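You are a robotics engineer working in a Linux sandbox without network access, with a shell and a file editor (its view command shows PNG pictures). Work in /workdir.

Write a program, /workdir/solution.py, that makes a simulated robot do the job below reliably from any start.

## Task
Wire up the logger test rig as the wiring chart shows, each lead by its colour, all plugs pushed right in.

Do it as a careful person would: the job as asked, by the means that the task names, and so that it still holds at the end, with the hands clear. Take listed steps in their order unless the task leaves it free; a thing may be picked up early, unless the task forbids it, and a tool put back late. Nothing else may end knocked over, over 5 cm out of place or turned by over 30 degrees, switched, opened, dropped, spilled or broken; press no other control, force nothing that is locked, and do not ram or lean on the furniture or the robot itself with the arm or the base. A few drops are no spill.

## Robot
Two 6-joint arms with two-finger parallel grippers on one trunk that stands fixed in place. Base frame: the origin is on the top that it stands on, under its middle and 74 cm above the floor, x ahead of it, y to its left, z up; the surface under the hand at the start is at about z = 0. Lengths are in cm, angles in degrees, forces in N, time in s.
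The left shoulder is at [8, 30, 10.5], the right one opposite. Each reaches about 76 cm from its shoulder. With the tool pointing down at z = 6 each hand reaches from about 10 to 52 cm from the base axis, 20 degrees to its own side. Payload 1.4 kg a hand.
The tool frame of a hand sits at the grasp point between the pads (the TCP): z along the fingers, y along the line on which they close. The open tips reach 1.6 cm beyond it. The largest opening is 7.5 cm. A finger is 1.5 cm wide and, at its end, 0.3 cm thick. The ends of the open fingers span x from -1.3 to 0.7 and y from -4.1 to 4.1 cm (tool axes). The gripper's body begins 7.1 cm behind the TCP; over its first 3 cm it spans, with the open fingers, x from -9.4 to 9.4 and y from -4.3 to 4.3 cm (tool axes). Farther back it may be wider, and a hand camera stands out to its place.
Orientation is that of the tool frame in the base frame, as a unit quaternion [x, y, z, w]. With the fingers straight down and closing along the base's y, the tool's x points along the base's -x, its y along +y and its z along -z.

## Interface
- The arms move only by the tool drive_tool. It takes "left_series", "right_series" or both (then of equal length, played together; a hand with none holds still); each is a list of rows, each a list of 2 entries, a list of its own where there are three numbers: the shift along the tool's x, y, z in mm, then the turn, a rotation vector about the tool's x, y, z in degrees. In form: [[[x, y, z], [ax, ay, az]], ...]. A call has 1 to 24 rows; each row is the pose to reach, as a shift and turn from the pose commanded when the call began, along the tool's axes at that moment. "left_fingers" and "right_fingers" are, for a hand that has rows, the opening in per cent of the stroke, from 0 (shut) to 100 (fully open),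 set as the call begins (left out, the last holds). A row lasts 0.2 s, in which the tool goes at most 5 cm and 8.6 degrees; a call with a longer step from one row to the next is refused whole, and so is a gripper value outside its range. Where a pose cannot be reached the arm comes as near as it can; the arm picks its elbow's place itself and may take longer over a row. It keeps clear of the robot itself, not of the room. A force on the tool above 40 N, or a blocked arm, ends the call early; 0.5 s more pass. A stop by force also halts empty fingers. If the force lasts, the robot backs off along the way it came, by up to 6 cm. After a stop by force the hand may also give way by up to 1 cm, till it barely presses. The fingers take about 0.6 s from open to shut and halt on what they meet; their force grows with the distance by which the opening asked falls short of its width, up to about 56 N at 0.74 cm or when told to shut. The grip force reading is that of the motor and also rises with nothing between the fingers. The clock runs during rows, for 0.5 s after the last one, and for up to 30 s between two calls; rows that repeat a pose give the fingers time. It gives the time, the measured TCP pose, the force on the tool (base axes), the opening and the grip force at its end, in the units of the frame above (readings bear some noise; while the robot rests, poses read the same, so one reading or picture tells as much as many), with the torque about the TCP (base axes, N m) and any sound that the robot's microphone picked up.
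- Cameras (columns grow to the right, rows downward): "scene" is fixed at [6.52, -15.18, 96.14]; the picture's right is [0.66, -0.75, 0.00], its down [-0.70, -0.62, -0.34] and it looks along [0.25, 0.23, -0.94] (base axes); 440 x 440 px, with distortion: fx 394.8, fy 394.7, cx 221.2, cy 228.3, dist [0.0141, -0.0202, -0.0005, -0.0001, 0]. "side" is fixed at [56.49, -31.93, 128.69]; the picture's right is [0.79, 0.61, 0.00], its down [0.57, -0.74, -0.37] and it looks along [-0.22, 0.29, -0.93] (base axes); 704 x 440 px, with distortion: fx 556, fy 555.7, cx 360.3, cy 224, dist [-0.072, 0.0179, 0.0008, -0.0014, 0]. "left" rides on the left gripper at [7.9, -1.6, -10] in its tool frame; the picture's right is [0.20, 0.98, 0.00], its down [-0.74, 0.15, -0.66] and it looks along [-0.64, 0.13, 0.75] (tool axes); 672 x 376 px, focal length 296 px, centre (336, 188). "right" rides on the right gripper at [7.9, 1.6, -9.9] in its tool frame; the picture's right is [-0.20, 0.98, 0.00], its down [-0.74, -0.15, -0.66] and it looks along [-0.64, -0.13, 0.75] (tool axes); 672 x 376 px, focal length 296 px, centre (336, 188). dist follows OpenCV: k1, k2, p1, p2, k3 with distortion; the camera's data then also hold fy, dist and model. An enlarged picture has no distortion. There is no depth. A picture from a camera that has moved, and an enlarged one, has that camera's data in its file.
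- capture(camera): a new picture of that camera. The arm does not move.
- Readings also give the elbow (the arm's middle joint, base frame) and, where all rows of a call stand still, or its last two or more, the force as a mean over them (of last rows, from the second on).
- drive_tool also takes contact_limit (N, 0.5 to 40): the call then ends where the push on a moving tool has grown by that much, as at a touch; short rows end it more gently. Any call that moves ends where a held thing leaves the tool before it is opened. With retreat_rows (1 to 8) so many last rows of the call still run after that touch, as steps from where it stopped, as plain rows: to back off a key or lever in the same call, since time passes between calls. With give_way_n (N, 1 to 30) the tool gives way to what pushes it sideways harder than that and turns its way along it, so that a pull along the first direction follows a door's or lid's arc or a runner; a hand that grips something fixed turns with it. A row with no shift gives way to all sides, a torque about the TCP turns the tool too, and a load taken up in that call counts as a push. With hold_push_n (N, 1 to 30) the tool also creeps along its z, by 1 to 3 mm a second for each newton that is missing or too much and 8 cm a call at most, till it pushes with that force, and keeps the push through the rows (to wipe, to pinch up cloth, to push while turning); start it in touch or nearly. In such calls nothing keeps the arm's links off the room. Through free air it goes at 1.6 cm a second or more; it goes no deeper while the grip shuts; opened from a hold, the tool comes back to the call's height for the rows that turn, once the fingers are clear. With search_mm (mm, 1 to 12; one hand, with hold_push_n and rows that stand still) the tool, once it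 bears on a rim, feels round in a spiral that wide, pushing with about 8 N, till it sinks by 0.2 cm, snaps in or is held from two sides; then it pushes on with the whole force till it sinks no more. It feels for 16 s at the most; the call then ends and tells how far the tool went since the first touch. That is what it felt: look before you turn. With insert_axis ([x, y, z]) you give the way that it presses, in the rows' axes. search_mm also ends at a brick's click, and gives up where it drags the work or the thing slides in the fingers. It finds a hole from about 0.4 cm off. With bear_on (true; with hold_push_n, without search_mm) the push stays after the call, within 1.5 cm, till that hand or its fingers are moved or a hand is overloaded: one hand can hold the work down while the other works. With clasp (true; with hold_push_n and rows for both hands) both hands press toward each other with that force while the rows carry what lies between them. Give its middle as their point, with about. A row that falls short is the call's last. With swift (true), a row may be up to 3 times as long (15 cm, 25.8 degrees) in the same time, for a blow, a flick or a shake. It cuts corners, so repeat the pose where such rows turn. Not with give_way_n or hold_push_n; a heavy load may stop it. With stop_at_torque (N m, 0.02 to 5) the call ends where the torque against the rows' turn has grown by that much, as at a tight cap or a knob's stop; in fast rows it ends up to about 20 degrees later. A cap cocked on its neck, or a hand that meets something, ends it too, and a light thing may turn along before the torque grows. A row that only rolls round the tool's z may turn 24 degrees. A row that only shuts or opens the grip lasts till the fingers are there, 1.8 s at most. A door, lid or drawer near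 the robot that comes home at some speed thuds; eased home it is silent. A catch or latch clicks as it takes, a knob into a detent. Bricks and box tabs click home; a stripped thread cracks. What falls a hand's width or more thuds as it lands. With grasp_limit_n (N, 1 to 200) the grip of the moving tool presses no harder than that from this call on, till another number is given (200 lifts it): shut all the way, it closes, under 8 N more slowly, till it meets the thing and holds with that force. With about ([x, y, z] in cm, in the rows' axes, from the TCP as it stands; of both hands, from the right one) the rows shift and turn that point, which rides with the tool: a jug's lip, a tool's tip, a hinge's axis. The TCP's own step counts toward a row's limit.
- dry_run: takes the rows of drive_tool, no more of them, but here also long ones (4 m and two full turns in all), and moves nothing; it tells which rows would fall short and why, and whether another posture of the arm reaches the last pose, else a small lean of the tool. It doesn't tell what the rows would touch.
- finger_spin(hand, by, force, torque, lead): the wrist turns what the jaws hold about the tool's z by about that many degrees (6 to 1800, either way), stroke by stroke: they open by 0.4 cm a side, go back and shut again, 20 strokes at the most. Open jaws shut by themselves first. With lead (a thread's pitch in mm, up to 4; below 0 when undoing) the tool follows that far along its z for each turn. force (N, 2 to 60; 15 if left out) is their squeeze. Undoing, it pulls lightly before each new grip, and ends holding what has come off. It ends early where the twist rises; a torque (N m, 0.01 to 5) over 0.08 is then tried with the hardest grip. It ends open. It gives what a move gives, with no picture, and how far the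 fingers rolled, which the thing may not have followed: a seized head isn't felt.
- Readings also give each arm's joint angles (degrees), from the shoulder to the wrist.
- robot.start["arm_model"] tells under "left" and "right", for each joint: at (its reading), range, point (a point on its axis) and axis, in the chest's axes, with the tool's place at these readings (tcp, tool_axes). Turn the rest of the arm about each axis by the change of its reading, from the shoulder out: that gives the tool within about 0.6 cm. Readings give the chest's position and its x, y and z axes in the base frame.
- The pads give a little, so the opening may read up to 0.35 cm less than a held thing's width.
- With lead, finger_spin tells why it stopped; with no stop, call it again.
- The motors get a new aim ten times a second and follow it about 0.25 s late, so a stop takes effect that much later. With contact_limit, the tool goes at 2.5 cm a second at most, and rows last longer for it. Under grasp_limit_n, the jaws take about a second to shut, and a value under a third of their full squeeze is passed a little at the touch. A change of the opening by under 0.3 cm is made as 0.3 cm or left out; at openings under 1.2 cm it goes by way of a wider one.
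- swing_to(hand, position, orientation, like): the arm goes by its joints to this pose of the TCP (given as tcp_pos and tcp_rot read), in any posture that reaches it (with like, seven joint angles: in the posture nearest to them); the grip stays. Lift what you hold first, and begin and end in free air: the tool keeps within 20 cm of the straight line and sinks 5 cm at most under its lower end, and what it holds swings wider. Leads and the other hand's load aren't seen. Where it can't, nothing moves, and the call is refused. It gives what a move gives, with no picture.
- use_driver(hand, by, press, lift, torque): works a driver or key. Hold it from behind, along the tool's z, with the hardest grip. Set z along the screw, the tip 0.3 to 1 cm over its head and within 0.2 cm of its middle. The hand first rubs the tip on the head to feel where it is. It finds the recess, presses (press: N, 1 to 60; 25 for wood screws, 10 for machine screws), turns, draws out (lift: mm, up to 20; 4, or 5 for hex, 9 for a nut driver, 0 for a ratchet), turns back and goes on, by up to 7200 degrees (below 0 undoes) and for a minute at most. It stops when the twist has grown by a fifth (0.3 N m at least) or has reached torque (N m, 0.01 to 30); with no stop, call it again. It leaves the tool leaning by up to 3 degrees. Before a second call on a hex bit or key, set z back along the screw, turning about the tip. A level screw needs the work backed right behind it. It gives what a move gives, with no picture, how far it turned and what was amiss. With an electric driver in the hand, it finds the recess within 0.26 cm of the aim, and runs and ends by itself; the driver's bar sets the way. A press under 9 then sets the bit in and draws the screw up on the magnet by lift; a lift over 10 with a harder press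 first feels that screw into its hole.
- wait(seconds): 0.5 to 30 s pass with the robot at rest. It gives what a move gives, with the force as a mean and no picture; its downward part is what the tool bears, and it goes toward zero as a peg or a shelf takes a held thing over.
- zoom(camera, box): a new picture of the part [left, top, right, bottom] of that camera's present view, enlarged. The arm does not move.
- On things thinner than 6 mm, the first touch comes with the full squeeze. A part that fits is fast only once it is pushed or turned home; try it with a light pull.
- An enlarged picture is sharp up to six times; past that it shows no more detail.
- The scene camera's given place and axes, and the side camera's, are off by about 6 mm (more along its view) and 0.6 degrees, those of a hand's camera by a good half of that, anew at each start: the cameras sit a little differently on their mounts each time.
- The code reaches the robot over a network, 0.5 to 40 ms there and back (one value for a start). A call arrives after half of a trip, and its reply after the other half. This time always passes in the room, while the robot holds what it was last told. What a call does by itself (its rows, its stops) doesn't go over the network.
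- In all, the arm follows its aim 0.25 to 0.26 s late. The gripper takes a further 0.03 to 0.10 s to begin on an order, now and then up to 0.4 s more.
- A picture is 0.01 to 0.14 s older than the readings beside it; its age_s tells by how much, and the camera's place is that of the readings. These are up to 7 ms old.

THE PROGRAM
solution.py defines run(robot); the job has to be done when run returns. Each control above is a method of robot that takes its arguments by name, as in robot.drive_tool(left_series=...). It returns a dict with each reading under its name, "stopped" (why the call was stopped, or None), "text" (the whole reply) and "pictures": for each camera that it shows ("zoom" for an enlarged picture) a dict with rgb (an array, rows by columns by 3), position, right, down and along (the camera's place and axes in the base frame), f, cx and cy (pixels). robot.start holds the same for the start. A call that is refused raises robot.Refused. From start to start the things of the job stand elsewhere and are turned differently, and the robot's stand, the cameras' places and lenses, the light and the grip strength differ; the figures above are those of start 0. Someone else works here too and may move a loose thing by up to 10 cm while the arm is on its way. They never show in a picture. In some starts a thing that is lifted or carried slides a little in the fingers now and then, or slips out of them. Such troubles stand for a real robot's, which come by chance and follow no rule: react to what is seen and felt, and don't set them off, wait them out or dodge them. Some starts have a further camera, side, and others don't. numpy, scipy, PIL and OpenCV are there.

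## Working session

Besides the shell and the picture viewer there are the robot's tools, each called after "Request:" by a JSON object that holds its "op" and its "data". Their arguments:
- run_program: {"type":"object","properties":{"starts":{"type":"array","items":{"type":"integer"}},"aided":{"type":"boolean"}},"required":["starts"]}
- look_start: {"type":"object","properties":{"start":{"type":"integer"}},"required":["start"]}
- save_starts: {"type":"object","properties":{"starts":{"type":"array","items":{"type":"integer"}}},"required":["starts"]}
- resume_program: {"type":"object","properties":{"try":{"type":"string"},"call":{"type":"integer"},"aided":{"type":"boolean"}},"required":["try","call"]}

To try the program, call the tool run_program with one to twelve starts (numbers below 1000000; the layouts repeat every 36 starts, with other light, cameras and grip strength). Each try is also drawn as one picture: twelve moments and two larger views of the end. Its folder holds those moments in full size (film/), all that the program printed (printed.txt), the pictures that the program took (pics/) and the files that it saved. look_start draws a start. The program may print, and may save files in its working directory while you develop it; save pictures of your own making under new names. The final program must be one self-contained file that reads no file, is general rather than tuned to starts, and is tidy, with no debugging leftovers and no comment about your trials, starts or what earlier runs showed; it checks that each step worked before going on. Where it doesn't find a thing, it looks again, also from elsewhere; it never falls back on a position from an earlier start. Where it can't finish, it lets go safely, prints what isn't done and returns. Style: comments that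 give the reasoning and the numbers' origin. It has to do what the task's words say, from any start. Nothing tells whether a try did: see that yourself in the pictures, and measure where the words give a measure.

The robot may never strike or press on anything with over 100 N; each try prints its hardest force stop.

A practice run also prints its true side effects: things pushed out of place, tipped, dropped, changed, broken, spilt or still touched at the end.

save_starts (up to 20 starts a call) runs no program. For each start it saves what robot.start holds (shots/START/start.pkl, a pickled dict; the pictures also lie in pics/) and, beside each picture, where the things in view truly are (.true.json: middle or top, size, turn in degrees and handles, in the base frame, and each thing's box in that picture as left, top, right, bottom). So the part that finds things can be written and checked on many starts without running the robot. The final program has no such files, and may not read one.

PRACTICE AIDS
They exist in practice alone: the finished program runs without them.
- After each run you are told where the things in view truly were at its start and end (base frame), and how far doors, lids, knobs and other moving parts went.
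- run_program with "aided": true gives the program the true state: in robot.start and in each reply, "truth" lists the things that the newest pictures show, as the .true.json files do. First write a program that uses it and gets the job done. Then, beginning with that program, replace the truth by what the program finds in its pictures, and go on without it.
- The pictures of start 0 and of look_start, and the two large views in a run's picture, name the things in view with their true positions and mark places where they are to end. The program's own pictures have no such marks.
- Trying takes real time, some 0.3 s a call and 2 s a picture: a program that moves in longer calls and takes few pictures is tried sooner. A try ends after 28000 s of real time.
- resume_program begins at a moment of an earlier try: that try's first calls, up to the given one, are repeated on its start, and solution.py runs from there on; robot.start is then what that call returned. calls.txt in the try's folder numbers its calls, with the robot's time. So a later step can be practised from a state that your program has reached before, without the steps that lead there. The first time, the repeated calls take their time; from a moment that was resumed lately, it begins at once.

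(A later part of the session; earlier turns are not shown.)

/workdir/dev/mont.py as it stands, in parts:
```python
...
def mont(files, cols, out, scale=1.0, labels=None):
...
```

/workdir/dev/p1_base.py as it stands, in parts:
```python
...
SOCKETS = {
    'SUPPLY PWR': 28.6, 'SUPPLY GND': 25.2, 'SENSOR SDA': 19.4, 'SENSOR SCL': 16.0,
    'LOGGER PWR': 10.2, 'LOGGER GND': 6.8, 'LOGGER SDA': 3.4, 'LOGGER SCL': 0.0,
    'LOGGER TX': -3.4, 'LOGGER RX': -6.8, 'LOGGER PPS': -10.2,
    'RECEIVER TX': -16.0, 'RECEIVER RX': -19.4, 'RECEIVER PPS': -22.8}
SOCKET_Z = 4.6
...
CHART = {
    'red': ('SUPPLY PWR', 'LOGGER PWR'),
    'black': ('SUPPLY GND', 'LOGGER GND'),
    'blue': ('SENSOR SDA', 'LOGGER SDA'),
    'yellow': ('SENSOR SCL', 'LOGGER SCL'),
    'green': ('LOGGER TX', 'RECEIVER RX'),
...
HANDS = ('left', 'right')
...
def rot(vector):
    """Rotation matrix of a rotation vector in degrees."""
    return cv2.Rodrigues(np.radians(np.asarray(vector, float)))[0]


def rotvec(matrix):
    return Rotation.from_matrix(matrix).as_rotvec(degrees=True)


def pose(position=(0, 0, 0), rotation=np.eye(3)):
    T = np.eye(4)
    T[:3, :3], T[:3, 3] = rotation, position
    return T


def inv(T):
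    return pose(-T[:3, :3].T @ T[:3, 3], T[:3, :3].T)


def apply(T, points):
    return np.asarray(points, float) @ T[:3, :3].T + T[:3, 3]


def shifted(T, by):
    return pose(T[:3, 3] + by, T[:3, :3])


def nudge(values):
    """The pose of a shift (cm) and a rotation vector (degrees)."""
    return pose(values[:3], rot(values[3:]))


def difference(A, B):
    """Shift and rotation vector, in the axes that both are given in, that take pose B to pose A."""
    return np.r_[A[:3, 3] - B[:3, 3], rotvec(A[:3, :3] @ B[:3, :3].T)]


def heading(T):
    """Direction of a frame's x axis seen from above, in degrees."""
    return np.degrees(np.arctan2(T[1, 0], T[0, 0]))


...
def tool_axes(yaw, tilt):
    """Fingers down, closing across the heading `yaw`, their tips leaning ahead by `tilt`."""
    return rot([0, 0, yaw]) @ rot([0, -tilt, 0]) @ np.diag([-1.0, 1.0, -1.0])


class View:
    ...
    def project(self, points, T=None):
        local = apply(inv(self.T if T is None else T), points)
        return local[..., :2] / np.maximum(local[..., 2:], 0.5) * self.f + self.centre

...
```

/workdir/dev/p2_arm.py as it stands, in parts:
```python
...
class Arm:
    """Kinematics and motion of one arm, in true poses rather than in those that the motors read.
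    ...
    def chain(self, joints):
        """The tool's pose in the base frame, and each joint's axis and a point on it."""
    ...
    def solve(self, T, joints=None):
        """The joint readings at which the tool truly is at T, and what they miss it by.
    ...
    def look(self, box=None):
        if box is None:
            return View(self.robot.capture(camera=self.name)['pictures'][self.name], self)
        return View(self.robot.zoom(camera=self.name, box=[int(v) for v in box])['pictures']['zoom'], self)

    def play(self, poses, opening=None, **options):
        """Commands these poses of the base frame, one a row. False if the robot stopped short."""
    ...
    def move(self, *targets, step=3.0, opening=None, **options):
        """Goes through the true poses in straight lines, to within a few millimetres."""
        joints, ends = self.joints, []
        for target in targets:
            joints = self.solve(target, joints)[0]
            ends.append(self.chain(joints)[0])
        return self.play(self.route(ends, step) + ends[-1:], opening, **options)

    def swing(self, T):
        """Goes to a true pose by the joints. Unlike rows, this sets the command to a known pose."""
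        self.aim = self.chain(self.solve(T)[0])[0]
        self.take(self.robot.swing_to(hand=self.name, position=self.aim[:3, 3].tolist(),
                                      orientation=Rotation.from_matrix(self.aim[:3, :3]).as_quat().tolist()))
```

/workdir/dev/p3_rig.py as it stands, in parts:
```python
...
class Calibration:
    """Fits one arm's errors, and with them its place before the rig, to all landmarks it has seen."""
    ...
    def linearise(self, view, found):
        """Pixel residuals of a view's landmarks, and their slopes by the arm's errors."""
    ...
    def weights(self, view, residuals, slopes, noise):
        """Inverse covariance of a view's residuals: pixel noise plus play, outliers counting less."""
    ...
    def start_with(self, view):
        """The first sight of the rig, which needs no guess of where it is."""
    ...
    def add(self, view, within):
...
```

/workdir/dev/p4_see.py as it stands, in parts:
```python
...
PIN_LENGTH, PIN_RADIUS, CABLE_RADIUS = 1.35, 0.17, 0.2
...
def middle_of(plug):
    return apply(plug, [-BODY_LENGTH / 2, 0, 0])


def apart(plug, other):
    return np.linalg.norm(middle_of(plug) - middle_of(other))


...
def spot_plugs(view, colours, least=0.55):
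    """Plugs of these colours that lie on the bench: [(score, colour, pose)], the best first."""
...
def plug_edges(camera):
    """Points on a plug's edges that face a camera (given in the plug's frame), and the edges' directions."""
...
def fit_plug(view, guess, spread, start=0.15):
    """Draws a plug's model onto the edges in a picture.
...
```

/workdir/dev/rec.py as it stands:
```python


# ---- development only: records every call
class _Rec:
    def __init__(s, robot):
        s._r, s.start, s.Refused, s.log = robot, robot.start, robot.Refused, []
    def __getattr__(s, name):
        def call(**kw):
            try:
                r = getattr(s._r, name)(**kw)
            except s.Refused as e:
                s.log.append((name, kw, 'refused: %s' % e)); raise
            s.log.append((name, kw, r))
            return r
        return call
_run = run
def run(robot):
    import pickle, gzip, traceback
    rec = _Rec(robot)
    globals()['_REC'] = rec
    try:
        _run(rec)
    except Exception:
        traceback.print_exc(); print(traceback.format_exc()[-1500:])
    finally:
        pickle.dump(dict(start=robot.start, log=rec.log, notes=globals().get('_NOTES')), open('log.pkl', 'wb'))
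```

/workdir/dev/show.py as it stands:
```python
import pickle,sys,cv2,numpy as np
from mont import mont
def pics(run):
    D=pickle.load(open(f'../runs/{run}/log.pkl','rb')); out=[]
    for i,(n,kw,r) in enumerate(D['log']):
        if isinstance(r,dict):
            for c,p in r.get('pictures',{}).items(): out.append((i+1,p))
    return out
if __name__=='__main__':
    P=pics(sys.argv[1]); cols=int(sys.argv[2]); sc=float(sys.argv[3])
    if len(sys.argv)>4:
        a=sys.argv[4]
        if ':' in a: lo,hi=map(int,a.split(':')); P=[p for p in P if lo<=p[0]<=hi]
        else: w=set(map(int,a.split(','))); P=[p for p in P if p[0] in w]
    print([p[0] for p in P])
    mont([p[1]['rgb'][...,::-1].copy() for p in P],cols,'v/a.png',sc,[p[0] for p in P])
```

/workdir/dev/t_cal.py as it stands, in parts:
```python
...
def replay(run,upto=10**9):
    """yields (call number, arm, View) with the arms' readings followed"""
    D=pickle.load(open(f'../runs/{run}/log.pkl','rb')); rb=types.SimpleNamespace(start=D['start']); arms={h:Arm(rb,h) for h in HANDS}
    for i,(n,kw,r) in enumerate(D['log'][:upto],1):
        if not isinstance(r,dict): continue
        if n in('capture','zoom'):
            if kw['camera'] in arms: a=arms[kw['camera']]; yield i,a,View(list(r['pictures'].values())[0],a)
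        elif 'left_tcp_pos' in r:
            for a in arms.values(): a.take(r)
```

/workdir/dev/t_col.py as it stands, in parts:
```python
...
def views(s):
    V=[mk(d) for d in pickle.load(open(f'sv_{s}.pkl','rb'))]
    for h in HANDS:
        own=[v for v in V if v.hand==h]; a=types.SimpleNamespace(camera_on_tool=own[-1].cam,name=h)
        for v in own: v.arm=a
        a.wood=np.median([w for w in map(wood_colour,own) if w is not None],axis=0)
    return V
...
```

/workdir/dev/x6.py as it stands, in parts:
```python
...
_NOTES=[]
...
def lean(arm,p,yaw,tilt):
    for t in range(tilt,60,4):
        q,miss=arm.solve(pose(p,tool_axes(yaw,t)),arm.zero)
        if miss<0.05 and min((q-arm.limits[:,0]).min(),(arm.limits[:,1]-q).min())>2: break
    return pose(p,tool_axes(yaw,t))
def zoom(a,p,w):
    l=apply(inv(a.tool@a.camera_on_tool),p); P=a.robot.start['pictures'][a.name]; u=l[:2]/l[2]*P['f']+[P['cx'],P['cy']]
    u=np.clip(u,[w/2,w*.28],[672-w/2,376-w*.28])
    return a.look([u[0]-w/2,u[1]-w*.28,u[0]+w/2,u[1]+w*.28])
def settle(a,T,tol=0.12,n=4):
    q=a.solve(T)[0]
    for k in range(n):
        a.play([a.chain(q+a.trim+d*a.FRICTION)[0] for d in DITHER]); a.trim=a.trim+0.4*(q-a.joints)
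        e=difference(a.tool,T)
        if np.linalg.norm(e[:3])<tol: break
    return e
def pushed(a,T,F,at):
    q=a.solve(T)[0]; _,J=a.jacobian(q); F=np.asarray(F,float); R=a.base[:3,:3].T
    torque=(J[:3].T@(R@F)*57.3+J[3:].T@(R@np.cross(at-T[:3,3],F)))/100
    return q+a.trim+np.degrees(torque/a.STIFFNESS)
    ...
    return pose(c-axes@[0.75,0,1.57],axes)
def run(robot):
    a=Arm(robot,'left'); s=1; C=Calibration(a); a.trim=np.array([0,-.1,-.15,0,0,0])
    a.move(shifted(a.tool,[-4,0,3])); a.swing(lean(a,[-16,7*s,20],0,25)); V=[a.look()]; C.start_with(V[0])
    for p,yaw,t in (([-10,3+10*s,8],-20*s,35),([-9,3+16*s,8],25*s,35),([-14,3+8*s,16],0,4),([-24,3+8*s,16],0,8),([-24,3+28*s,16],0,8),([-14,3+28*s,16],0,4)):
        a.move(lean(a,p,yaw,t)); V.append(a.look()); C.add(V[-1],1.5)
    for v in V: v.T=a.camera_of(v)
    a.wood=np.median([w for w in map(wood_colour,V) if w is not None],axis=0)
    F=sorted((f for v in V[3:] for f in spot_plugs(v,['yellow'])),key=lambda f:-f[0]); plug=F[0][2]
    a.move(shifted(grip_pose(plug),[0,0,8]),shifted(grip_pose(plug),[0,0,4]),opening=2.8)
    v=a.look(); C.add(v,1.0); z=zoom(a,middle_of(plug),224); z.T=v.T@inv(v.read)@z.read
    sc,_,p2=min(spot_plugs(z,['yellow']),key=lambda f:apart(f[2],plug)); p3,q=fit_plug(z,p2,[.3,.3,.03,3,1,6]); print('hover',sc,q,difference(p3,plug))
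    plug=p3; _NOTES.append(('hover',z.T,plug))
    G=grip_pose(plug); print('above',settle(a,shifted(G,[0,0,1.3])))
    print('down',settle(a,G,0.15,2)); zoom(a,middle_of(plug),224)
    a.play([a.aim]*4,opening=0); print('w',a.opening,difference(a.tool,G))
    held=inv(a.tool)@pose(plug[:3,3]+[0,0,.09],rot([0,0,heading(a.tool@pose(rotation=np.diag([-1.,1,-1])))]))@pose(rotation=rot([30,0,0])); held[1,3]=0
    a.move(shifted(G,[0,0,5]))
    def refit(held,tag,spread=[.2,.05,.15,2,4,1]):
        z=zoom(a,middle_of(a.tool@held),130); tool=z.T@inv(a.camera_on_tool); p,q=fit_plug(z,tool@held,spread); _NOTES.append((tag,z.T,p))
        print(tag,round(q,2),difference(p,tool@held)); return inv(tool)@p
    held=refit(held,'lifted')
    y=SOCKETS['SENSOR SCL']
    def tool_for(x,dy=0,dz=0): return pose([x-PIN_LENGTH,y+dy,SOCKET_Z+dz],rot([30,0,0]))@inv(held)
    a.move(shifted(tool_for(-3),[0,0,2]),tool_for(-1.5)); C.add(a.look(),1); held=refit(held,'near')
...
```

View /workdir/dev/v/a.png

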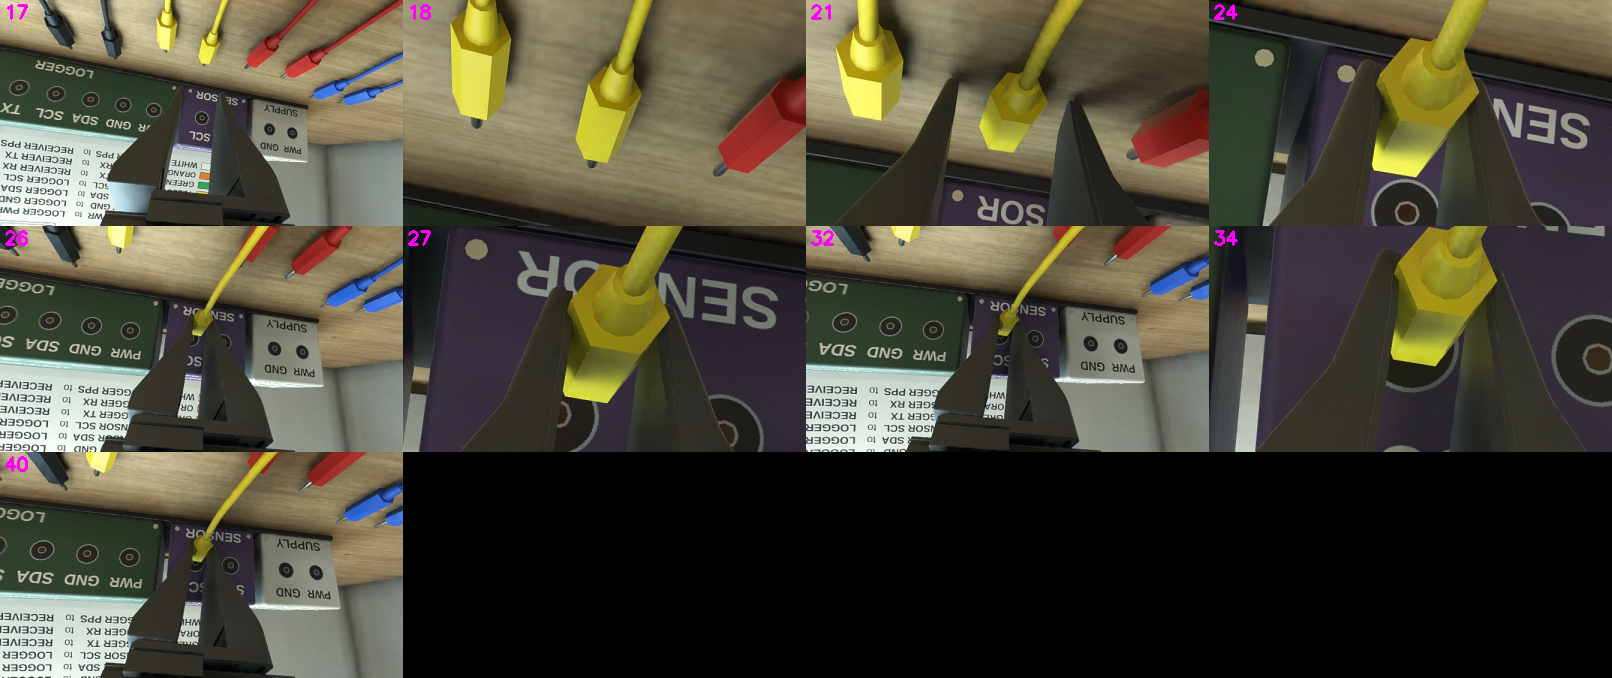

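```bash
cd /workdir/dev; cat > t_h.py <<'E'
from t_col import *
run=sys.argv[1]
D=pickle.load(open(f'../runs/{run}/log.pkl','rb')); N=D['notes']; Z={i:v for i,a,v in replay(run)}
ims=[]
for (tag,T,p),i in zip(N,(18,24,27)):
    v=Z[i]; v.T=T; im=cv2.resize(v.rgb[...,::-1],None,fx=1,fy=1); pts,dirs=plug_edges(apply(inv(p),T[:3,3]))
    for u in v.project(apply(p,pts)): cv2.circle(im,(int(u[0]*16),int(u[1]*16)),24,(255,0,255),-1,cv2.LINE_AA,4)
    ims.append(im)
for i in (107,117,121): ims.append(Z[i].rgb[...,::-1].copy())
mont(ims,3,'v/a.png',0.8)
E
python3 t_h.py 012_start0
```

```text
(no output)
```

View /workdir/dev/v/a.png

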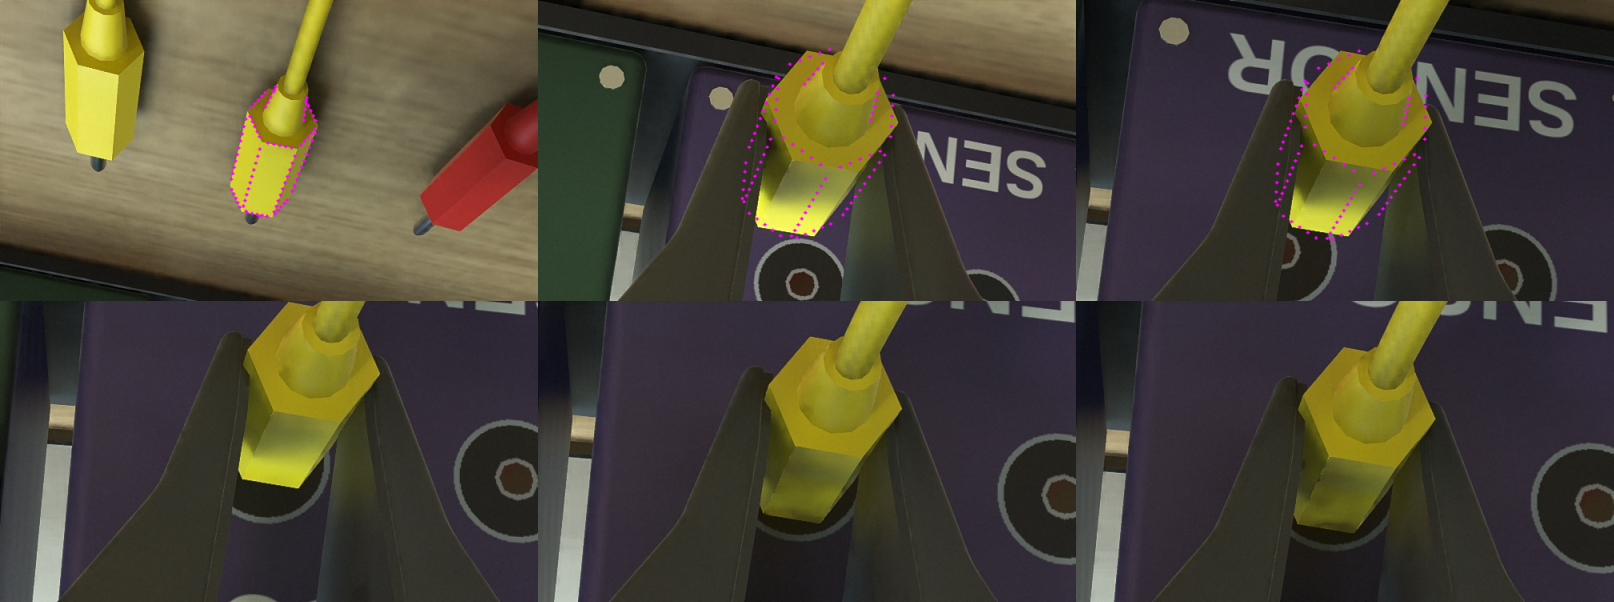

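```bash
cd /workdir/dev
cat > t_h.py <<'E'
from t_col import *
run=sys.argv[1]
D=pickle.load(open(f'../runs/{run}/log.pkl','rb')); N=D['notes']
ims=[]; Cs={}; held=None; y=16
for i,a,v in replay(run):
    C=Cs.setdefault(a.name,Calibration(a))
    if v.f<300:
        (C.add(v,1.5) if C.sightings else C.start_with(v)); continue
    if i<24: continue
    tool=v.T@inv(a.camera_on_tool)
    if held is None: held=inv(tool)@N[1][2]@nudge([0,0,0,-30,0,0])
    R=[(*fit_plug(v,tool@held@nudge([0,0,0,r,0,0]),[.2,.1,.15,8,4,1.5]),r) for r in (-24,-12,0,12,24)]
    p,q,r=max(R,key=lambda x:x[1]); print(i,np.array([x[1] for x in R]),difference(p,tool@held),'tip',apply(p,[PIN_LENGTH,0,0])-[0,y,SOCKET_Z],rotvec(p[:3,:3]))
    if i==24: held=inv(tool)@p
    im=v.rgb[...,::-1].copy(); pts,dirs=plug_edges(apply(inv(p),v.T[:3,3]))
    for u in v.project(apply(p,pts)): cv2.circle(im,(int(u[0]*16),int(u[1]*16)),24,(255,0,255),-1,cv2.LINE_AA,4)
    if i in(24,27,107,117,121,123): ims.append(im)
mont(ims,3,'v/a.png',0.8)
E
python3 t_h.py 012_start0
```

```text
24 [0.97 0.97 0.97 0.97 0.97] [ -0.04  -0.01  -0.01 -57.26  -1.62  -0.46] tip [-5.63 -1.55  0.56] [-59.13  -1.66   2.76]
27 [0.97 0.97 0.97 0.97 0.97] [ 0.    0.   -0.   -0.22 -0.04  0.01] tip [-1.82  0.12  0.02] [-57.4    1.06   1.26]
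34 [0.98 0.98 0.98 0.98 0.98] [-0.    0.02  0.    0.06 -0.09  0.47] tip [ 0.31 -0.    0.11] [-54.72  -0.02   0.37]
42 [1. 1. 1. 1. 1.] [-0.    0.02  0.01 -0.16 -0.16  0.56] tip [-0.09 -0.05 -0.05] [-54.86   0.35   0.17]
50 [1. 1. 1. 1. 1.] [ 0.01  0.02 -0.   -0.19 -0.17  0.51] tip [-0.12  0.14 -0.05] [-55.16   0.72   0.5 ]
58 [0.98 0.98 0.98 0.98 0.98] [ 0.    0.02  0.   -0.08 -0.16  0.55] tip [-0.09 -0.18 -0.04] [-54.79   0.65   0.42]
66 [0.98 0.98 0.98 0.98 1.  ] [ 0.03  0.03 -0.01  0.17 -0.24  0.78] tip [ 0.32 -0.05  0.09] [-55.05  -0.29   0.13]
72 [1. 1. 1. 1. 1.] [ 0.04  0.03 -0.01  0.09 -0.2   0.51] tip [-0.09 -0.13 -0.29] [-54.62   1.02   0.32]
80 [0.98 0.98 0.98 0.98 0.98] [ 0.03  0.03 -0.01  0.1  -0.23  0.6 ] tip [-0.11  0.27 -0.21] [-54.76   0.75   0.47]
86 [0.98 0.98 1.   1.   1.  ] [ 0.05  0.03 -0.01  0.17 -0.27  0.62] tip [-0.09 -0.29 -0.14] [-54.37   0.79   0.46]
94 [0.98 0.98 1.   1.   1.  ] [ 0.04  0.03 -0.01  0.21 -0.29  0.75] tip [ 0.26 -0.04  0.07] [-54.65  -0.23   0.18]
99 [1. 1. 1. 1. 1.] [ 0.05  0.03 -0.01  0.28 -0.26  0.63] tip [-0.07  0.07 -0.4 ] [-54.47   0.37   0.48]
107 [0.98 0.98 1.   1.   1.  ] [ 0.04  0.04 -0.01  0.24 -0.32  0.77] tip [ 0.29 -0.04  0.06] [-54.58  -0.4    0.25]
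109 [0.98 1.   1.   1.   1.  ] [ 0.04  0.03 -0.    0.18 -0.34  0.74] tip [ 0.33 -0.04  0.07] [-54.8   -0.45   0.2 ]
111 [0.95 0.94 0.95 0.95 0.97] [ 0.04  0.04 -0.01  0.35 -0.27  0.81] tip [ 0.61 -0.03  0.13] [-54.95  -1.08   0.14]
113 [0.98 0.98 0.98 0.98 0.98] [ 0.03  0.03 -0.    0.02 -0.29  0.69] tip [ 0.83 -0.08  0.16] [-55.37  -1.31   0.03]
115 [1. 1. 1. 1. 1.] [ 0.03  0.03 -0.    0.11 -0.33  0.74] tip [ 0.95 -0.08  0.18] [-55.19  -1.26  -0.14]
117 [1.   1.   1.   1.   0.87] [ 0.03  0.03 -0.01  0.11 -0.24  0.74] tip [ 1.46 -0.07  0.23] [-55.39  -1.59  -0.22]
119 [1.   1.   1.   1.   0.87] [ 0.03  0.03 -0.01 -0.02 -0.19  0.71] tip [ 1.53 -0.06  0.26] [-55.43  -1.41  -0.02]
121 [1.   1.   1.   1.   0.89] [ 0.03  0.03 -0.01  0.1  -0.2   0.76] tip [ 1.6  -0.09  0.28] [-55.39  -1.63  -0.01]
123 [1.   1.   1.   1.   0.89] [ 0.03  0.03 -0.    0.14 -0.25  0.73] tip [ 1.07 -0.07  0.06] [-55.2   -0.03   0.11]
```

View /workdir/dev/v/a.png

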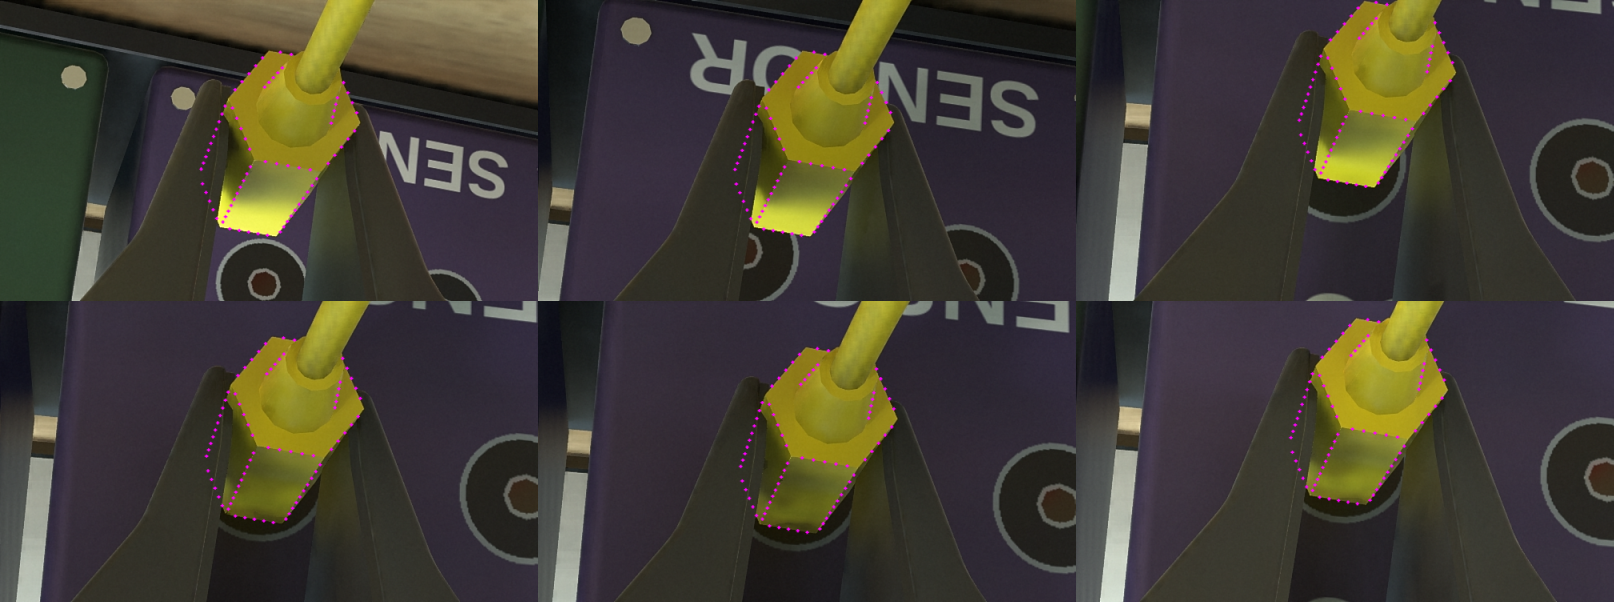

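```bash
cd /workdir/dev; python3 - <<'E'
s=open('x6.py').read()
a=s.index("    held=inv(a.tool)@pose(plug"); 
s=s[:a]+'''    held=inv(a.tool)@plug; held[1,3]=0
    a.move(shifted(G,[0,0,5]))
    def refit(held,tag,spread=[.2,.1,.15,10,4,1.5]):
        z=zoom(a,middle_of(a.tool@held),130); tool=z.T@inv(a.camera_on_tool); p,q=fit_plug(z,tool@held,spread); _NOTES.append((tag,z.T,p))
        print(tag,round(q,2),difference(p,tool@held)); return inv(tool)@p
    held=refit(held,'lifted')
    y=SOCKETS['SENSOR SCL']; S=np.array([0,y,SOCKET_Z])
    def tool_for(x,dy=0,dz=0):
        up=held[:3,:3].T@[0,1,0]
        return pose([x-PIN_LENGTH,y+dy,SOCKET_Z+dz],rot([-np.degrees(np.arctan2(up[2],up[1])),0,0]))@inv(held)
    a.move(shifted(tool_for(-3),[0,0,2]),tool_for(-1.5)); C.add(a.look(),1); held=refit(held,'near')
    tip=lambda:apply(a.tool@held,[PIN_LENGTH,0,0])-S
    settle(a,tool_for(-.6)); C.add(a.look(),.5)
    def path(mode,dy,dz):
        k=np.arange(22)
        if mode=='tap': P=[(x,0,0,f) for x,f in((-.3,0),(-.1,1),(.1,2),(.3,3),(.3,3))]; ff=1
        elif mode=='ring': P=[(min(-.3+.04*i,.3),.15*np.cos(i*1.05),.15*np.sin(i*1.05),i*.1) for i in k]; ff=1
        elif mode=='spiral': P=[(min(-.3+.15*i,.15),.025*i*np.cos(i*1.05),.025*i*np.sin(i*1.05),min(i*.5,1.5)) for i in k]; ff=1
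        elif mode=='shrink': P=[(min(-.3+.04*i,.3),.02*(22-i)*np.cos(i*1.05),.02*(22-i)*np.sin(i*1.05),i*.07) for i in k]; ff=1
        P=P+[(.3,0,0,3)]*2
        Q=np.array([a.solve(tool_for(x,dy+u,dz+w))[0] for x,u,w,f in P]); dQ=np.diff(np.vstack([a.joints,Q]),axis=0)
        return [a.chain(pushed(a,tool_for(x,dy+u,dz+w),[f,0,0],S)+ff*a.FRICTION*np.tanh(d/.04))[0] for (x,u,w,f),d in zip(P,dQ)]
    rng=np.random.default_rng(0)
    for r in (0,.15,.3):
        for mode in ('tap','ring','spiral','shrink'):
            out=[]
            for k in range(8):
                dy,dz=r*np.cos(k*np.pi/4),r*np.sin(k*np.pi/4)
                settle(a,tool_for(-.5,dy,dz),.12,2); t0=tip(); a.play(path(mode,dy,dz)); t=tip(); out.append(int(t[0]>.12)); _NOTES.append((mode,r,k,t0,t))
                a.play([a.chain(pushed(a,tool_for(x,t[1],t[2]),[f,0,0],S))[0] for x,f in((0,0),(-.4,-1),(-.8,-1),(-1,0))])
            print(r,mode,out,sum(out))
        held=refit(held,'again')
'''
open('x7.py','w').write(s)
E
./build.sh p1_base.py p2_arm.py p3_rig.py p4_see.py x7.py rec.py
```

```text
(no output)
```

Request:
{"op": "run_program", "data": {"starts": [0,4], "aided": true}}

```text
start 0: the program ran to its end; ended at 930 s after 357 calls; force stops 0; side effects: yellow patch lead a is still touched; picture: runs/013_start0/film.png
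truly, at the start (base frame, cm): red patch lead middle [26.1, 23.4, 0.3]; red patch plug middle [36.5, 24.6, 0.6], turned -95.0 degrees; red patch plug middle [36.2, 20.6, 0.6], turned -95.0 degrees; black patch lead middle [29.1, 7.3, 0.3]; black patch plug middle [39.5, 8.0, 0.6], turned -98.0 degrees; black patch plug middle [39.3, 4.0, 0.6], turned -99.0 degrees; blue patch lead middle [29.3, 32.4, 0.3]; blue patch plug middle [39.7, 34.4, 0.6], turned -90.0 degrees; blue patch plug middle [39.7, 30.4, 0.6], turned -90.0 degrees; yellow patch lead middle [26.5, 15.0, 0.3]; yellow patch plug middle [37.2, 16.4, 0.6], turned -87.0 degrees; yellow patch plug middle [36.3, 12.9, 0.6], turned -92.0 degrees; green patch lead middle [26.7, -19.4, 0.3]; green patch plug middle [37.2, -20.2, 0.6], turned -105.0 degrees; green patch plug middle [36.1, -24.1, 0.6], turned -105.0 degrees; orange patch lead middle [25.7, -3.8, 0.3]
truly, at the end (base frame, cm): red patch lead middle [26.1, 23.4, 0.3]; red patch plug middle [36.5, 24.6, 0.6], turned -95.0 degrees; red patch plug middle [36.2, 20.6, 0.6], turned -95.0 degrees; black patch lead middle [29.1, 7.3, 0.3]; black patch plug middle [39.5, 8.0, 0.6], turned -98.0 degrees; black patch plug middle [39.3, 4.0, 0.6], turned -99.0 degrees; blue patch lead middle [29.3, 32.4, 0.3]; blue patch plug middle [39.7, 34.4, 0.6], turned -90.0 degrees; blue patch plug middle [39.7, 30.4, 0.6], turned -90.0 degrees; yellow patch lead middle [30.7, 17.8, 1.3]; yellow patch plug middle [41.8, 18.6, 3.8], turned -91.0 degrees; yellow patch plug middle [38.8, 10.9, 0.6], turned -116.0 degrees; green patch lead middle [26.7, -19.4, 0.3]; green patch plug middle [37.2, -20.2, 0.6], turned -105.0 degrees; green patch plug middle [36.1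, -24.1, 0.6], turned -105.0 degrees; orange patch lead middle [25.7, -3.8, 0.3]
hover 0.9303369522094727 1.0 [ 0.07  0.08  0.03  0.16 -0.53  0.86]
above [-0.03 -0.03 -0.01 -0.11  0.09  0.08]
down [-0.02 -0.06  0.1  -0.05 -0.07 -0.06]
w 1.22 [-0.03 -0.06  0.09 -0.06 -0.06 -0.06]
lifted 0.98 [-0.06  0.05  0.09  0.29  0.19 -0.22]
near 0.98 [-0.01  0.01  0.01  0.13 -0.    0.08]
0 tap [1, 1, 1, 1, 1, 0, 1, 1] 7
0 ring [1, 1, 1, 1, 1, 1, 1, 1] 8
0 spiral [1, 1, 1, 1, 1, 1, 1, 1] 8
0 shrink [1, 1, 1, 1, 1, 1, 1, 1] 8
again 1.0 [ 0.01 -0.    0.    0.24 -0.25  0.17]
0.15 tap [1, 1, 0, 1, 0, 1, 1, 1] 6
0.15 ring [1, 1, 1, 0, 0, 1, 0, 1] 5
0.15 spiral [1, 1, 1, 0, 1, 0, 1, 1] 6
0.15 shrink [1, 1, 1, 1, 1, 1, 0, 1] 7
again 0.98 [-0.   -0.    0.    0.82 -0.18 -0.06]
0.3 tap [0, 1, 0, 0, 0, 0, 0, 0] 1
0.3 ring [0, 1, 1, 0, 0, 0, 1, 0] 3
0.3 spiral [1, 1, 1, 0, 0, 0, 0, 1] 4
0.3 shrink [0, 1, 1, 0, 0, 0, 0, 0] 2
again 0.97 [-0.   -0.01  0.    1.81 -0.12 -0.18]

start 4: the program ran to its end; ended at 1042 s after 401 calls; force stops 0; side effects: yellow patch lead a is still touched; picture: runs/013_start4/film.png
truly, at the start (base frame, cm): red patch lead middle [14.6, 13.5, 0.3]; red patch plug middle [24.7, 16.5, 0.6], turned -85.0 degrees; red patch plug middle [25.0, 12.5, 0.6], turned -85.0 degrees; black patch lead middle [26.6, 0.8, 0.3]; black patch plug middle [37.0, 2.3, 0.6], turned -93.0 degrees; black patch plug middle [36.8, -1.7, 0.6], turned -93.0 degrees; blue patch lead middle [19.6, 28.0, 0.3]; blue patch plug middle [30.1, 28.1, 0.6], turned -100.0 degrees; blue patch plug middle [29.4, 24.2, 0.6], turned -100.0 degrees; yellow patch lead middle [26.6, 10.9, 0.3]; yellow patch plug middle [36.6, 14.7, 0.6], turned -99.0 degrees; yellow patch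 plug middle [36.0, 10.7, 0.6], turned -99.0 degrees; green patch lead middle [18.5, -26.4, 0.3]; green patch plug middle [28.5, -23.2, 0.6], turned -83.0 degrees; green patch plug middle [29.0, -27.2, 0.6], turned -83.0 degrees; orange patch lead middle [23.8, -6.1, 0.3]
truly, at the end (base frame, cm): red patch lead middle [14.6, 13.5, 0.3]; red patch plug middle [24.7, 16.5, 0.6], turned -85.0 degrees; red patch plug middle [25.0, 12.6, 0.6], turned -84.0 degrees; black patch lead middle [26.6, 0.8, 0.3]; black patch plug middle [37.0, 2.3, 0.6], turned -93.0 degrees; black patch plug middle [36.8, -1.7, 0.6], turned -93.0 degrees; blue patch lead middle [19.6, 28.0, 0.3]; blue patch plug middle [30.1, 28.1, 0.6], turned -100.0 degrees; blue patch plug middle [29.4, 24.2, 0.6], turned -100.0 degrees; yellow patch lead middle [28.6, 13.2, 1.4]; yellow patch plug middle [38.4, 17.5, 4.5], turned -90.0 degrees; yellow patch plug middle [38.3, 10.6, 0.6], turned -113.0 degrees; green patch lead middle [18.5, -26.4, 0.3]; green patch plug middle [28.5, -23.2, 0.6], turned -83.0 degrees; green patch plug middle [29.0, -27.2, 0.6], turned -83.0 degrees; orange patch lead middle [23.8, -6.1, 0.3]
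hover 0.9365878105163574 0.9789473684210527 [ 0.02  0.07  0.04  0.15 -0.98 -0.02]
above [-0.26 -0.07 -0.19  0.14  0.39 -0.01]
down [ 0.02 -0.11  0.1  -0.1  -0.01 -0.01]
w 1.22 [ 0.06 -0.1   0.11 -0.06 -0.13  0.04]
lifted 1.0 [-0.07 -0.05  0.05  1.3   0.07 -1.14]
near 0.98 [ 0.01  0.   -0.01  0.15  0.08  0.04]
0 tap [1, 1, 1, 1, 1, 1, 1, 1] 8
0 ring [1, 1, 1, 1, 1, 1, 1, 1] 8
0 spiral [1, 1, 1, 1, 1, 1, 1, 1] 8
0 shrink [1, 1, 1, 1, 1, 1, 1, 1] 8
again 0.96 [ 0.01  0.02  0.01  1.03 -0.73  0.66]
0.15 tap [1, 1, 1, 1, 0, 1, 0, 1] 6
0.15 ring [1, 1, 1, 1, 0, 1, 1, 1] 7
0.15 spiral [1, 1, 0, 1, 1, 1, 1, 1] 7
0.15 shrink [1, 1, 1, 1, 0, 1, 0, 1] 6
again 1.0 [-0.01 -0.    0.01  4.36 -0.35 -0.19]
0.3 tap [0, 1, 0, 0, 0, 0, 0, 0] 1
0.3 ring [0, 1, 1, 0, 0, 0, 0, 0] 2
0.3 spiral [1, 1, 0, 0, 1, 0, 0, 1] 4
0.3 shrink [0, 1, 1, 0, 1, 1, 0, 1] 5
again 0.69 [-0.06  0.03  0.    7.29 -0.27  0.65]
```

```bash
cd /workdir/dev
cat t_f2.py | head -40; cat > t_p.py <<'E'
from t_col import *
for s in (4,13,17,20,26,29,33,34):
    Cs={}
    for i,a,v in replay(f'011_start{s}'):
        C=Cs.setdefault(a.name,Calibration(a)); (C.add(v,1.5) if C.sightings else C.start_with(v))
    for C in Cs.values():
        H=np.diag(Arm.SPREAD**-2.)
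        for v,f in C.sightings:
            r,J=C.linearise(v,f); H=H+J.T@C.weights(v,r,J,.15)@J
        S=np.linalg.inv(H)[15:,15:]; t=inv(C.arm.camera_on_tool)[:3,3]; G=np.c_[np.eye(3),np.radians(np.cross(np.eye(3),t)).T]
        print(s,C.arm.name,C.arm.errors[15:],'tcp sigma in cam',np.sqrt(np.diag(G@S@G.T)),C.arm.errors[:6])
    V=views(s); F=[f for v in V if v.T[2,3]>20 for f in spot_plugs(v,list(CHART),.7)]; F.sort(key=lambda f:-f[0]); o=''
    for c in ('blue','red','yellow','black','orange','white','green'):
        G=[]
        for sc,cc,T in F:
            if cc==c and all(apart(T,g)>1.5 for g in G): G.append(T)
        o+=c[:3]+' '+' '.join('(%.0f,%.0f,%.0f)'%(*g[:2,3],heading(g)) for g in G[:2])+' '
    print(o)
E
python3 t_p.py
```

```text
from t_cal import *
ims=[]
for s in (0,5,12):
    D=pickle.load(open(f'../runs/004_start{s}/log.pkl','rb'))
    rb=types.SimpleNamespace(start=pickle.load(open(f'../shots/{s}/start.pkl','rb')))
    arms=[Arm(rb,h) for h in HANDS]; V=[]
    for l in D['log']:
        a=arms[HANDS.index(l['hand'])]; a.take(l['read']); V.append(View(l['pic'],a))
    for a,first in zip(arms,(12,32)):
        C=Calibration(a); C.start_with(V[first])
        own=[v for v in V if v.arm is a and v.f<300]
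        for v in own: v.T=a.camera_of(v); C.add(v,1.2)
        im=np.percentile(np.array([v.rgb for v in own]),80,axis=0).astype(np.uint8); v=own[0]; v.T=a.camera_on_tool; w=v.opening/2
        S=5; im=cv2.resize(im[100:200,220:450,::-1],None,fx=S,fy=S,interpolation=cv2.INTER_CUBIC)
        for T,col in((a.mount,(0,0,255)),(a.camera_on_tool,(0,255,0))):
          for sg in(1,-1):
            P=np.array([[-1.9,w,0],[-.45,w,1.57],[.55,w,1.57],[.75,w,1.37],[.75,w,-1],[.75,w,1.37],[.75,w+.3,1.37]])*[1,sg,1]
            u=(v.project(P,T)-[220,100]+.5)*S-.5; cv2.polylines(im,[(u*16).astype(np.int32)],False,col,1,cv2.LINE_AA,4)
        ims.append(np.hstack([im[:,:330],im[:,-330:]]))
mont(ims,2,'v/a.png')
4 left [-0.25  0.42  0.87  0.03 -0.21 -0.13] tcp sigma in cam [0.05 0.07 0.07] [-40.72  -1.32  -0.23  -0.16  -0.71  -0.26]
4 right [-0.09  0.54 -0.04 -0.11  0.21  0.29] tcp sigma in cam [0.06 0.08 0.07] [-41.78  -1.53   0.06  -0.05  -0.51   0.14]
blu (-11,22,-12) (-10,27,-9) red (-16,15,6) (-16,11,3) yel (-4,13,-9) (-4,9,-9) bla (-4,-3,-3) (-3,1,-3) ora (-6,-9,-18) (-8,-13,-18) whi (-10,-21,0) (-10,-17,-3) gre (-12,-25,6) (-12,-29,6) 
13 left [ 0.35 -0.   -0.39  0.29  0.08 -0.06] tcp sigma in cam [0.05 0.08 0.07] [-45.13  -2.24  -0.11   0.04  -0.91  -2.81]
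13 right [-0.   -0.07  0.17  0.03 -0.02  0.04] tcp sigma in cam [0.06 0.08 0.07] [-44.86  -2.35  -0.24  -0.15  -0.35  -2.79]
blu (2,38,-18) (1,34,-18) red (-10,21,-21) (-8,25,-24) yel (-8,16,6) (-7,12,6) bla (-6,4,12) (-7,8,15) ora (-11,-5,6) (-10,-1,6) whi (-7,-10,-3) (-8,-14,-9) gre (-11,-24,0) (-11,-20,0) 
17 left [ 0.11  0.23 -0.37 -0.31  0.02 -0.14] tcp sigma in cam [0.05 0.07 0.06] [-39.63   2.85   0.01  -0.29  -0.98  -2.14]
17 right [-0.    0.23 -0.15  0.14 -0.01 -0.05] tcp sigma in cam [0.06 0.08 0.07] [-39.71   2.8   -0.21   0.09  -1.17  -1.54]
blu (7,38,-3) (7,34,-3) red (-10,22,15) (-10,25,18) yel (-5,17,0) (-5,13,0) bla (-8,7,27) (-9,9,24) ora (-5,-0,-3) (-5,-4,-6) whi (-6,-9,15) (-4,-13,15) gre (-8,-20,21) (-6,-24,24) 
20 left [ 0.18  0.04 -0.05  0.28  0.34  0.01] tcp sigma in cam [0.05 0.08 0.07] [-46.95  -7.84   0.27   0.28  -0.83   0.3 ]
20 right [ 0.26 -0.1  -0.44  0.52  0.31  0.03] tcp sigma in cam [0.1  0.09 0.09] [-46.79  -8.22  -0.15  -0.07  -0.83  -0.46]
blu (-7,32,3) (-7,28,3) red (-10,16,3) (-10,20,3) yel (-4,12,-9) (-4,16,-12) bla (-7,4,3) (-7,1,6) ora (-8,-8,12) (-9,-4,12) whi (-4,-18,21) (-6,-15,18) gre (-12,-23,-12) (-13,-26,-12) 
26 left [ 0.2   0.21  0.03  0.22 -0.05 -0.33] tcp sigma in cam [0.06 0.08 0.07] [-40.52   6.61  -0.18   0.12  -0.86   0.84]
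26 right [-0.28  0.06 -0.21  0.01  0.21  0.19] tcp sigma in cam [0.06 0.08 0.07] [-38.46   6.36  -0.68  -0.1   -0.77   0.64]
blu (6,38,39) (4,41,36) red (-5,27,6) (-4,23,6) yel (-7,17,-18) (-9,14,-18) bla (-7,8,-15) (-29,51,108) ora (-6,-0,6) (-5,-4,6) whi (-13,-6,36) (-10,-10,39) gre (-7,-18,24) (-5,-22,24) 
29 left [-0.12 -0.05 -0.02  0.23 -0.08 -0.03] tcp sigma in cam [0.06 0.08 0.07] [-45.45   4.13   0.11   0.    -0.98   1.02]
29 right [ 0.16 -0.08 -0.61  0.29  0.28  0.01] tcp sigma in cam [0.06 0.07 0.06] [-45.04   4.49  -0.19   0.01  -0.52   2.3 ]
blu (-5,34,-27) (-3,38,-27) red (-5,19,0) (-5,23,0) yel (-5,15,-12) (-6,11,-12) bla (-5,6,-12) (-5,2,-9) ora (-6,-6,6) (-7,-2,6) whi (-9,-15,6) (-10,-11,9) gre (-7,-24,-12) (-6,-20,-15) 
33 left [-0.21 -0.   -0.61  0.29  0.04  0.32] tcp sigma in cam [0.06 0.07 0.07] [-41.79   6.25   0.35  -0.11  -0.83  -1.94]
33 right [-0.1   0.17  0.09  0.13 -0.05 -0.14] tcp sigma in cam [0.05 0.08 0.07] [-38.78   6.56  -0.33  -0.08   0.13  -2.3 ]
blu (-6,29,0) (-6,33,0) red (-9,22,-15) (-8,26,15) yel (-4,12,0) (-4,16,-3) bla (-7,6,-12) (-8,2,-12) ora (-8,-6,-3) (-8,-2,-3) whi (-11,-10,-12) (-12,-14,-15) gre (-10,-21,-12) (-11,-25,-12) 
34 left [ 0.2  -0.09  0.35 -0.11 -0.11 -0.18] tcp sigma in cam [0.06 0.07 0.07] [-42.9    7.18   0.07   0.01  -0.83  -0.68]
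34 right [ 0.23  0.12  0.02 -0.25  0.06 -0.09] tcp sigma in cam [0.05 0.08 0.07] [-39.91   6.73   0.04  -0.05  -0.53  -0.55]
blu (-14,36,33) (-11,33,33) red (-10,26,-6) (-11,23,-3) yel (-7,15,-3) (-7,19,-3) bla (-9,6,-3) (-9,10,0) ora (-9,-3,-9) (-8,0,-6) whi (-6,-9,-21) (-7,-13,-24) gre (-11,-19,6) (-10,-23,6) 
```

```bash
cd /workdir/dev; python3 show.py 008_start0 2 1 0:14
```

```text
[5, 6, 8, 10]
```

View /workdir/dev/v/a.png

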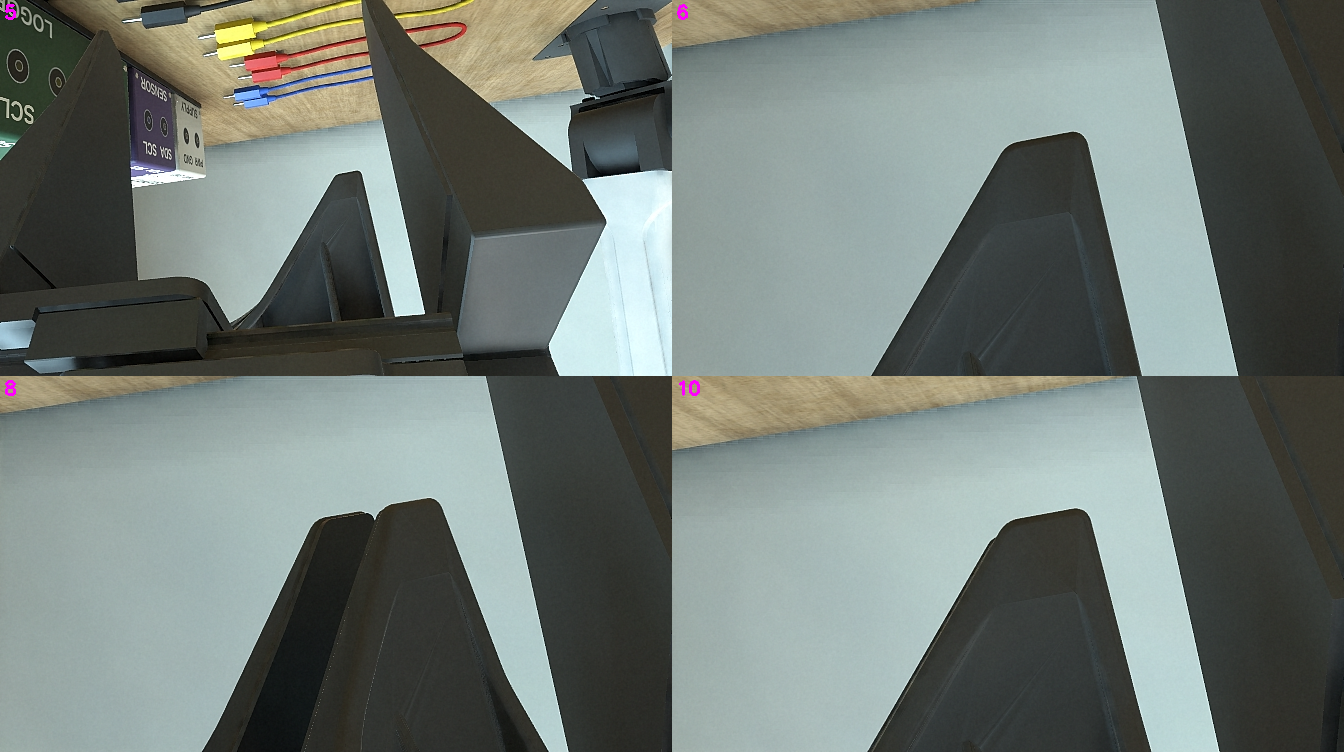

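```bash
cd /workdir/dev; python3 - <<'E'
s=open('x6.py').read()
s=s[:s.index("def run(robot)")]+'''def run(robot):
    L,R=arms=[Arm(robot,h) for h in HANDS]; Cs=[]
    for a in arms:
        s=a.side; C=Calibration(a); Cs.append(C)
        a.move(shifted(a.tool,[-4,0,3])); a.swing(lean(a,[-16,7*s,20],0,25)); C.start_with(a.look())
        for p,yaw,t in (([-10,3+10*s,8],-20*s,35),([-9,3+16*s,8],25*s,35),([-14,3+8*s,16],0,4),([-24,3+8*s,16],0,8),([-24,3+28*s,16],0,8)):
            a.move(lean(a,p,yaw,t)); C.add(a.look(),1.5)
    R.swing(pose([-16,-12,14],tool_axes(60,30))); R.move(pose([-16,-10,14],tool_axes(90,55)))
    L.swing(pose([-15,10,10],tool_axes(0,0))); L.move(L.tool,opening=2.6)
    for yaw in (0,-45,-90):
        L.move(pose([-15,10,10],tool_axes(yaw,0))); v=zoom(R,apply(L.tool,[0,0,-5]),300); _NOTES.append((v.T,L.tool,L.opening))
'''
open('x8.py','w').write(s)
E
./build.sh p1_base.py p2_arm.py p3_rig.py p4_see.py x8.py rec.py
```

```text
(no output)
```

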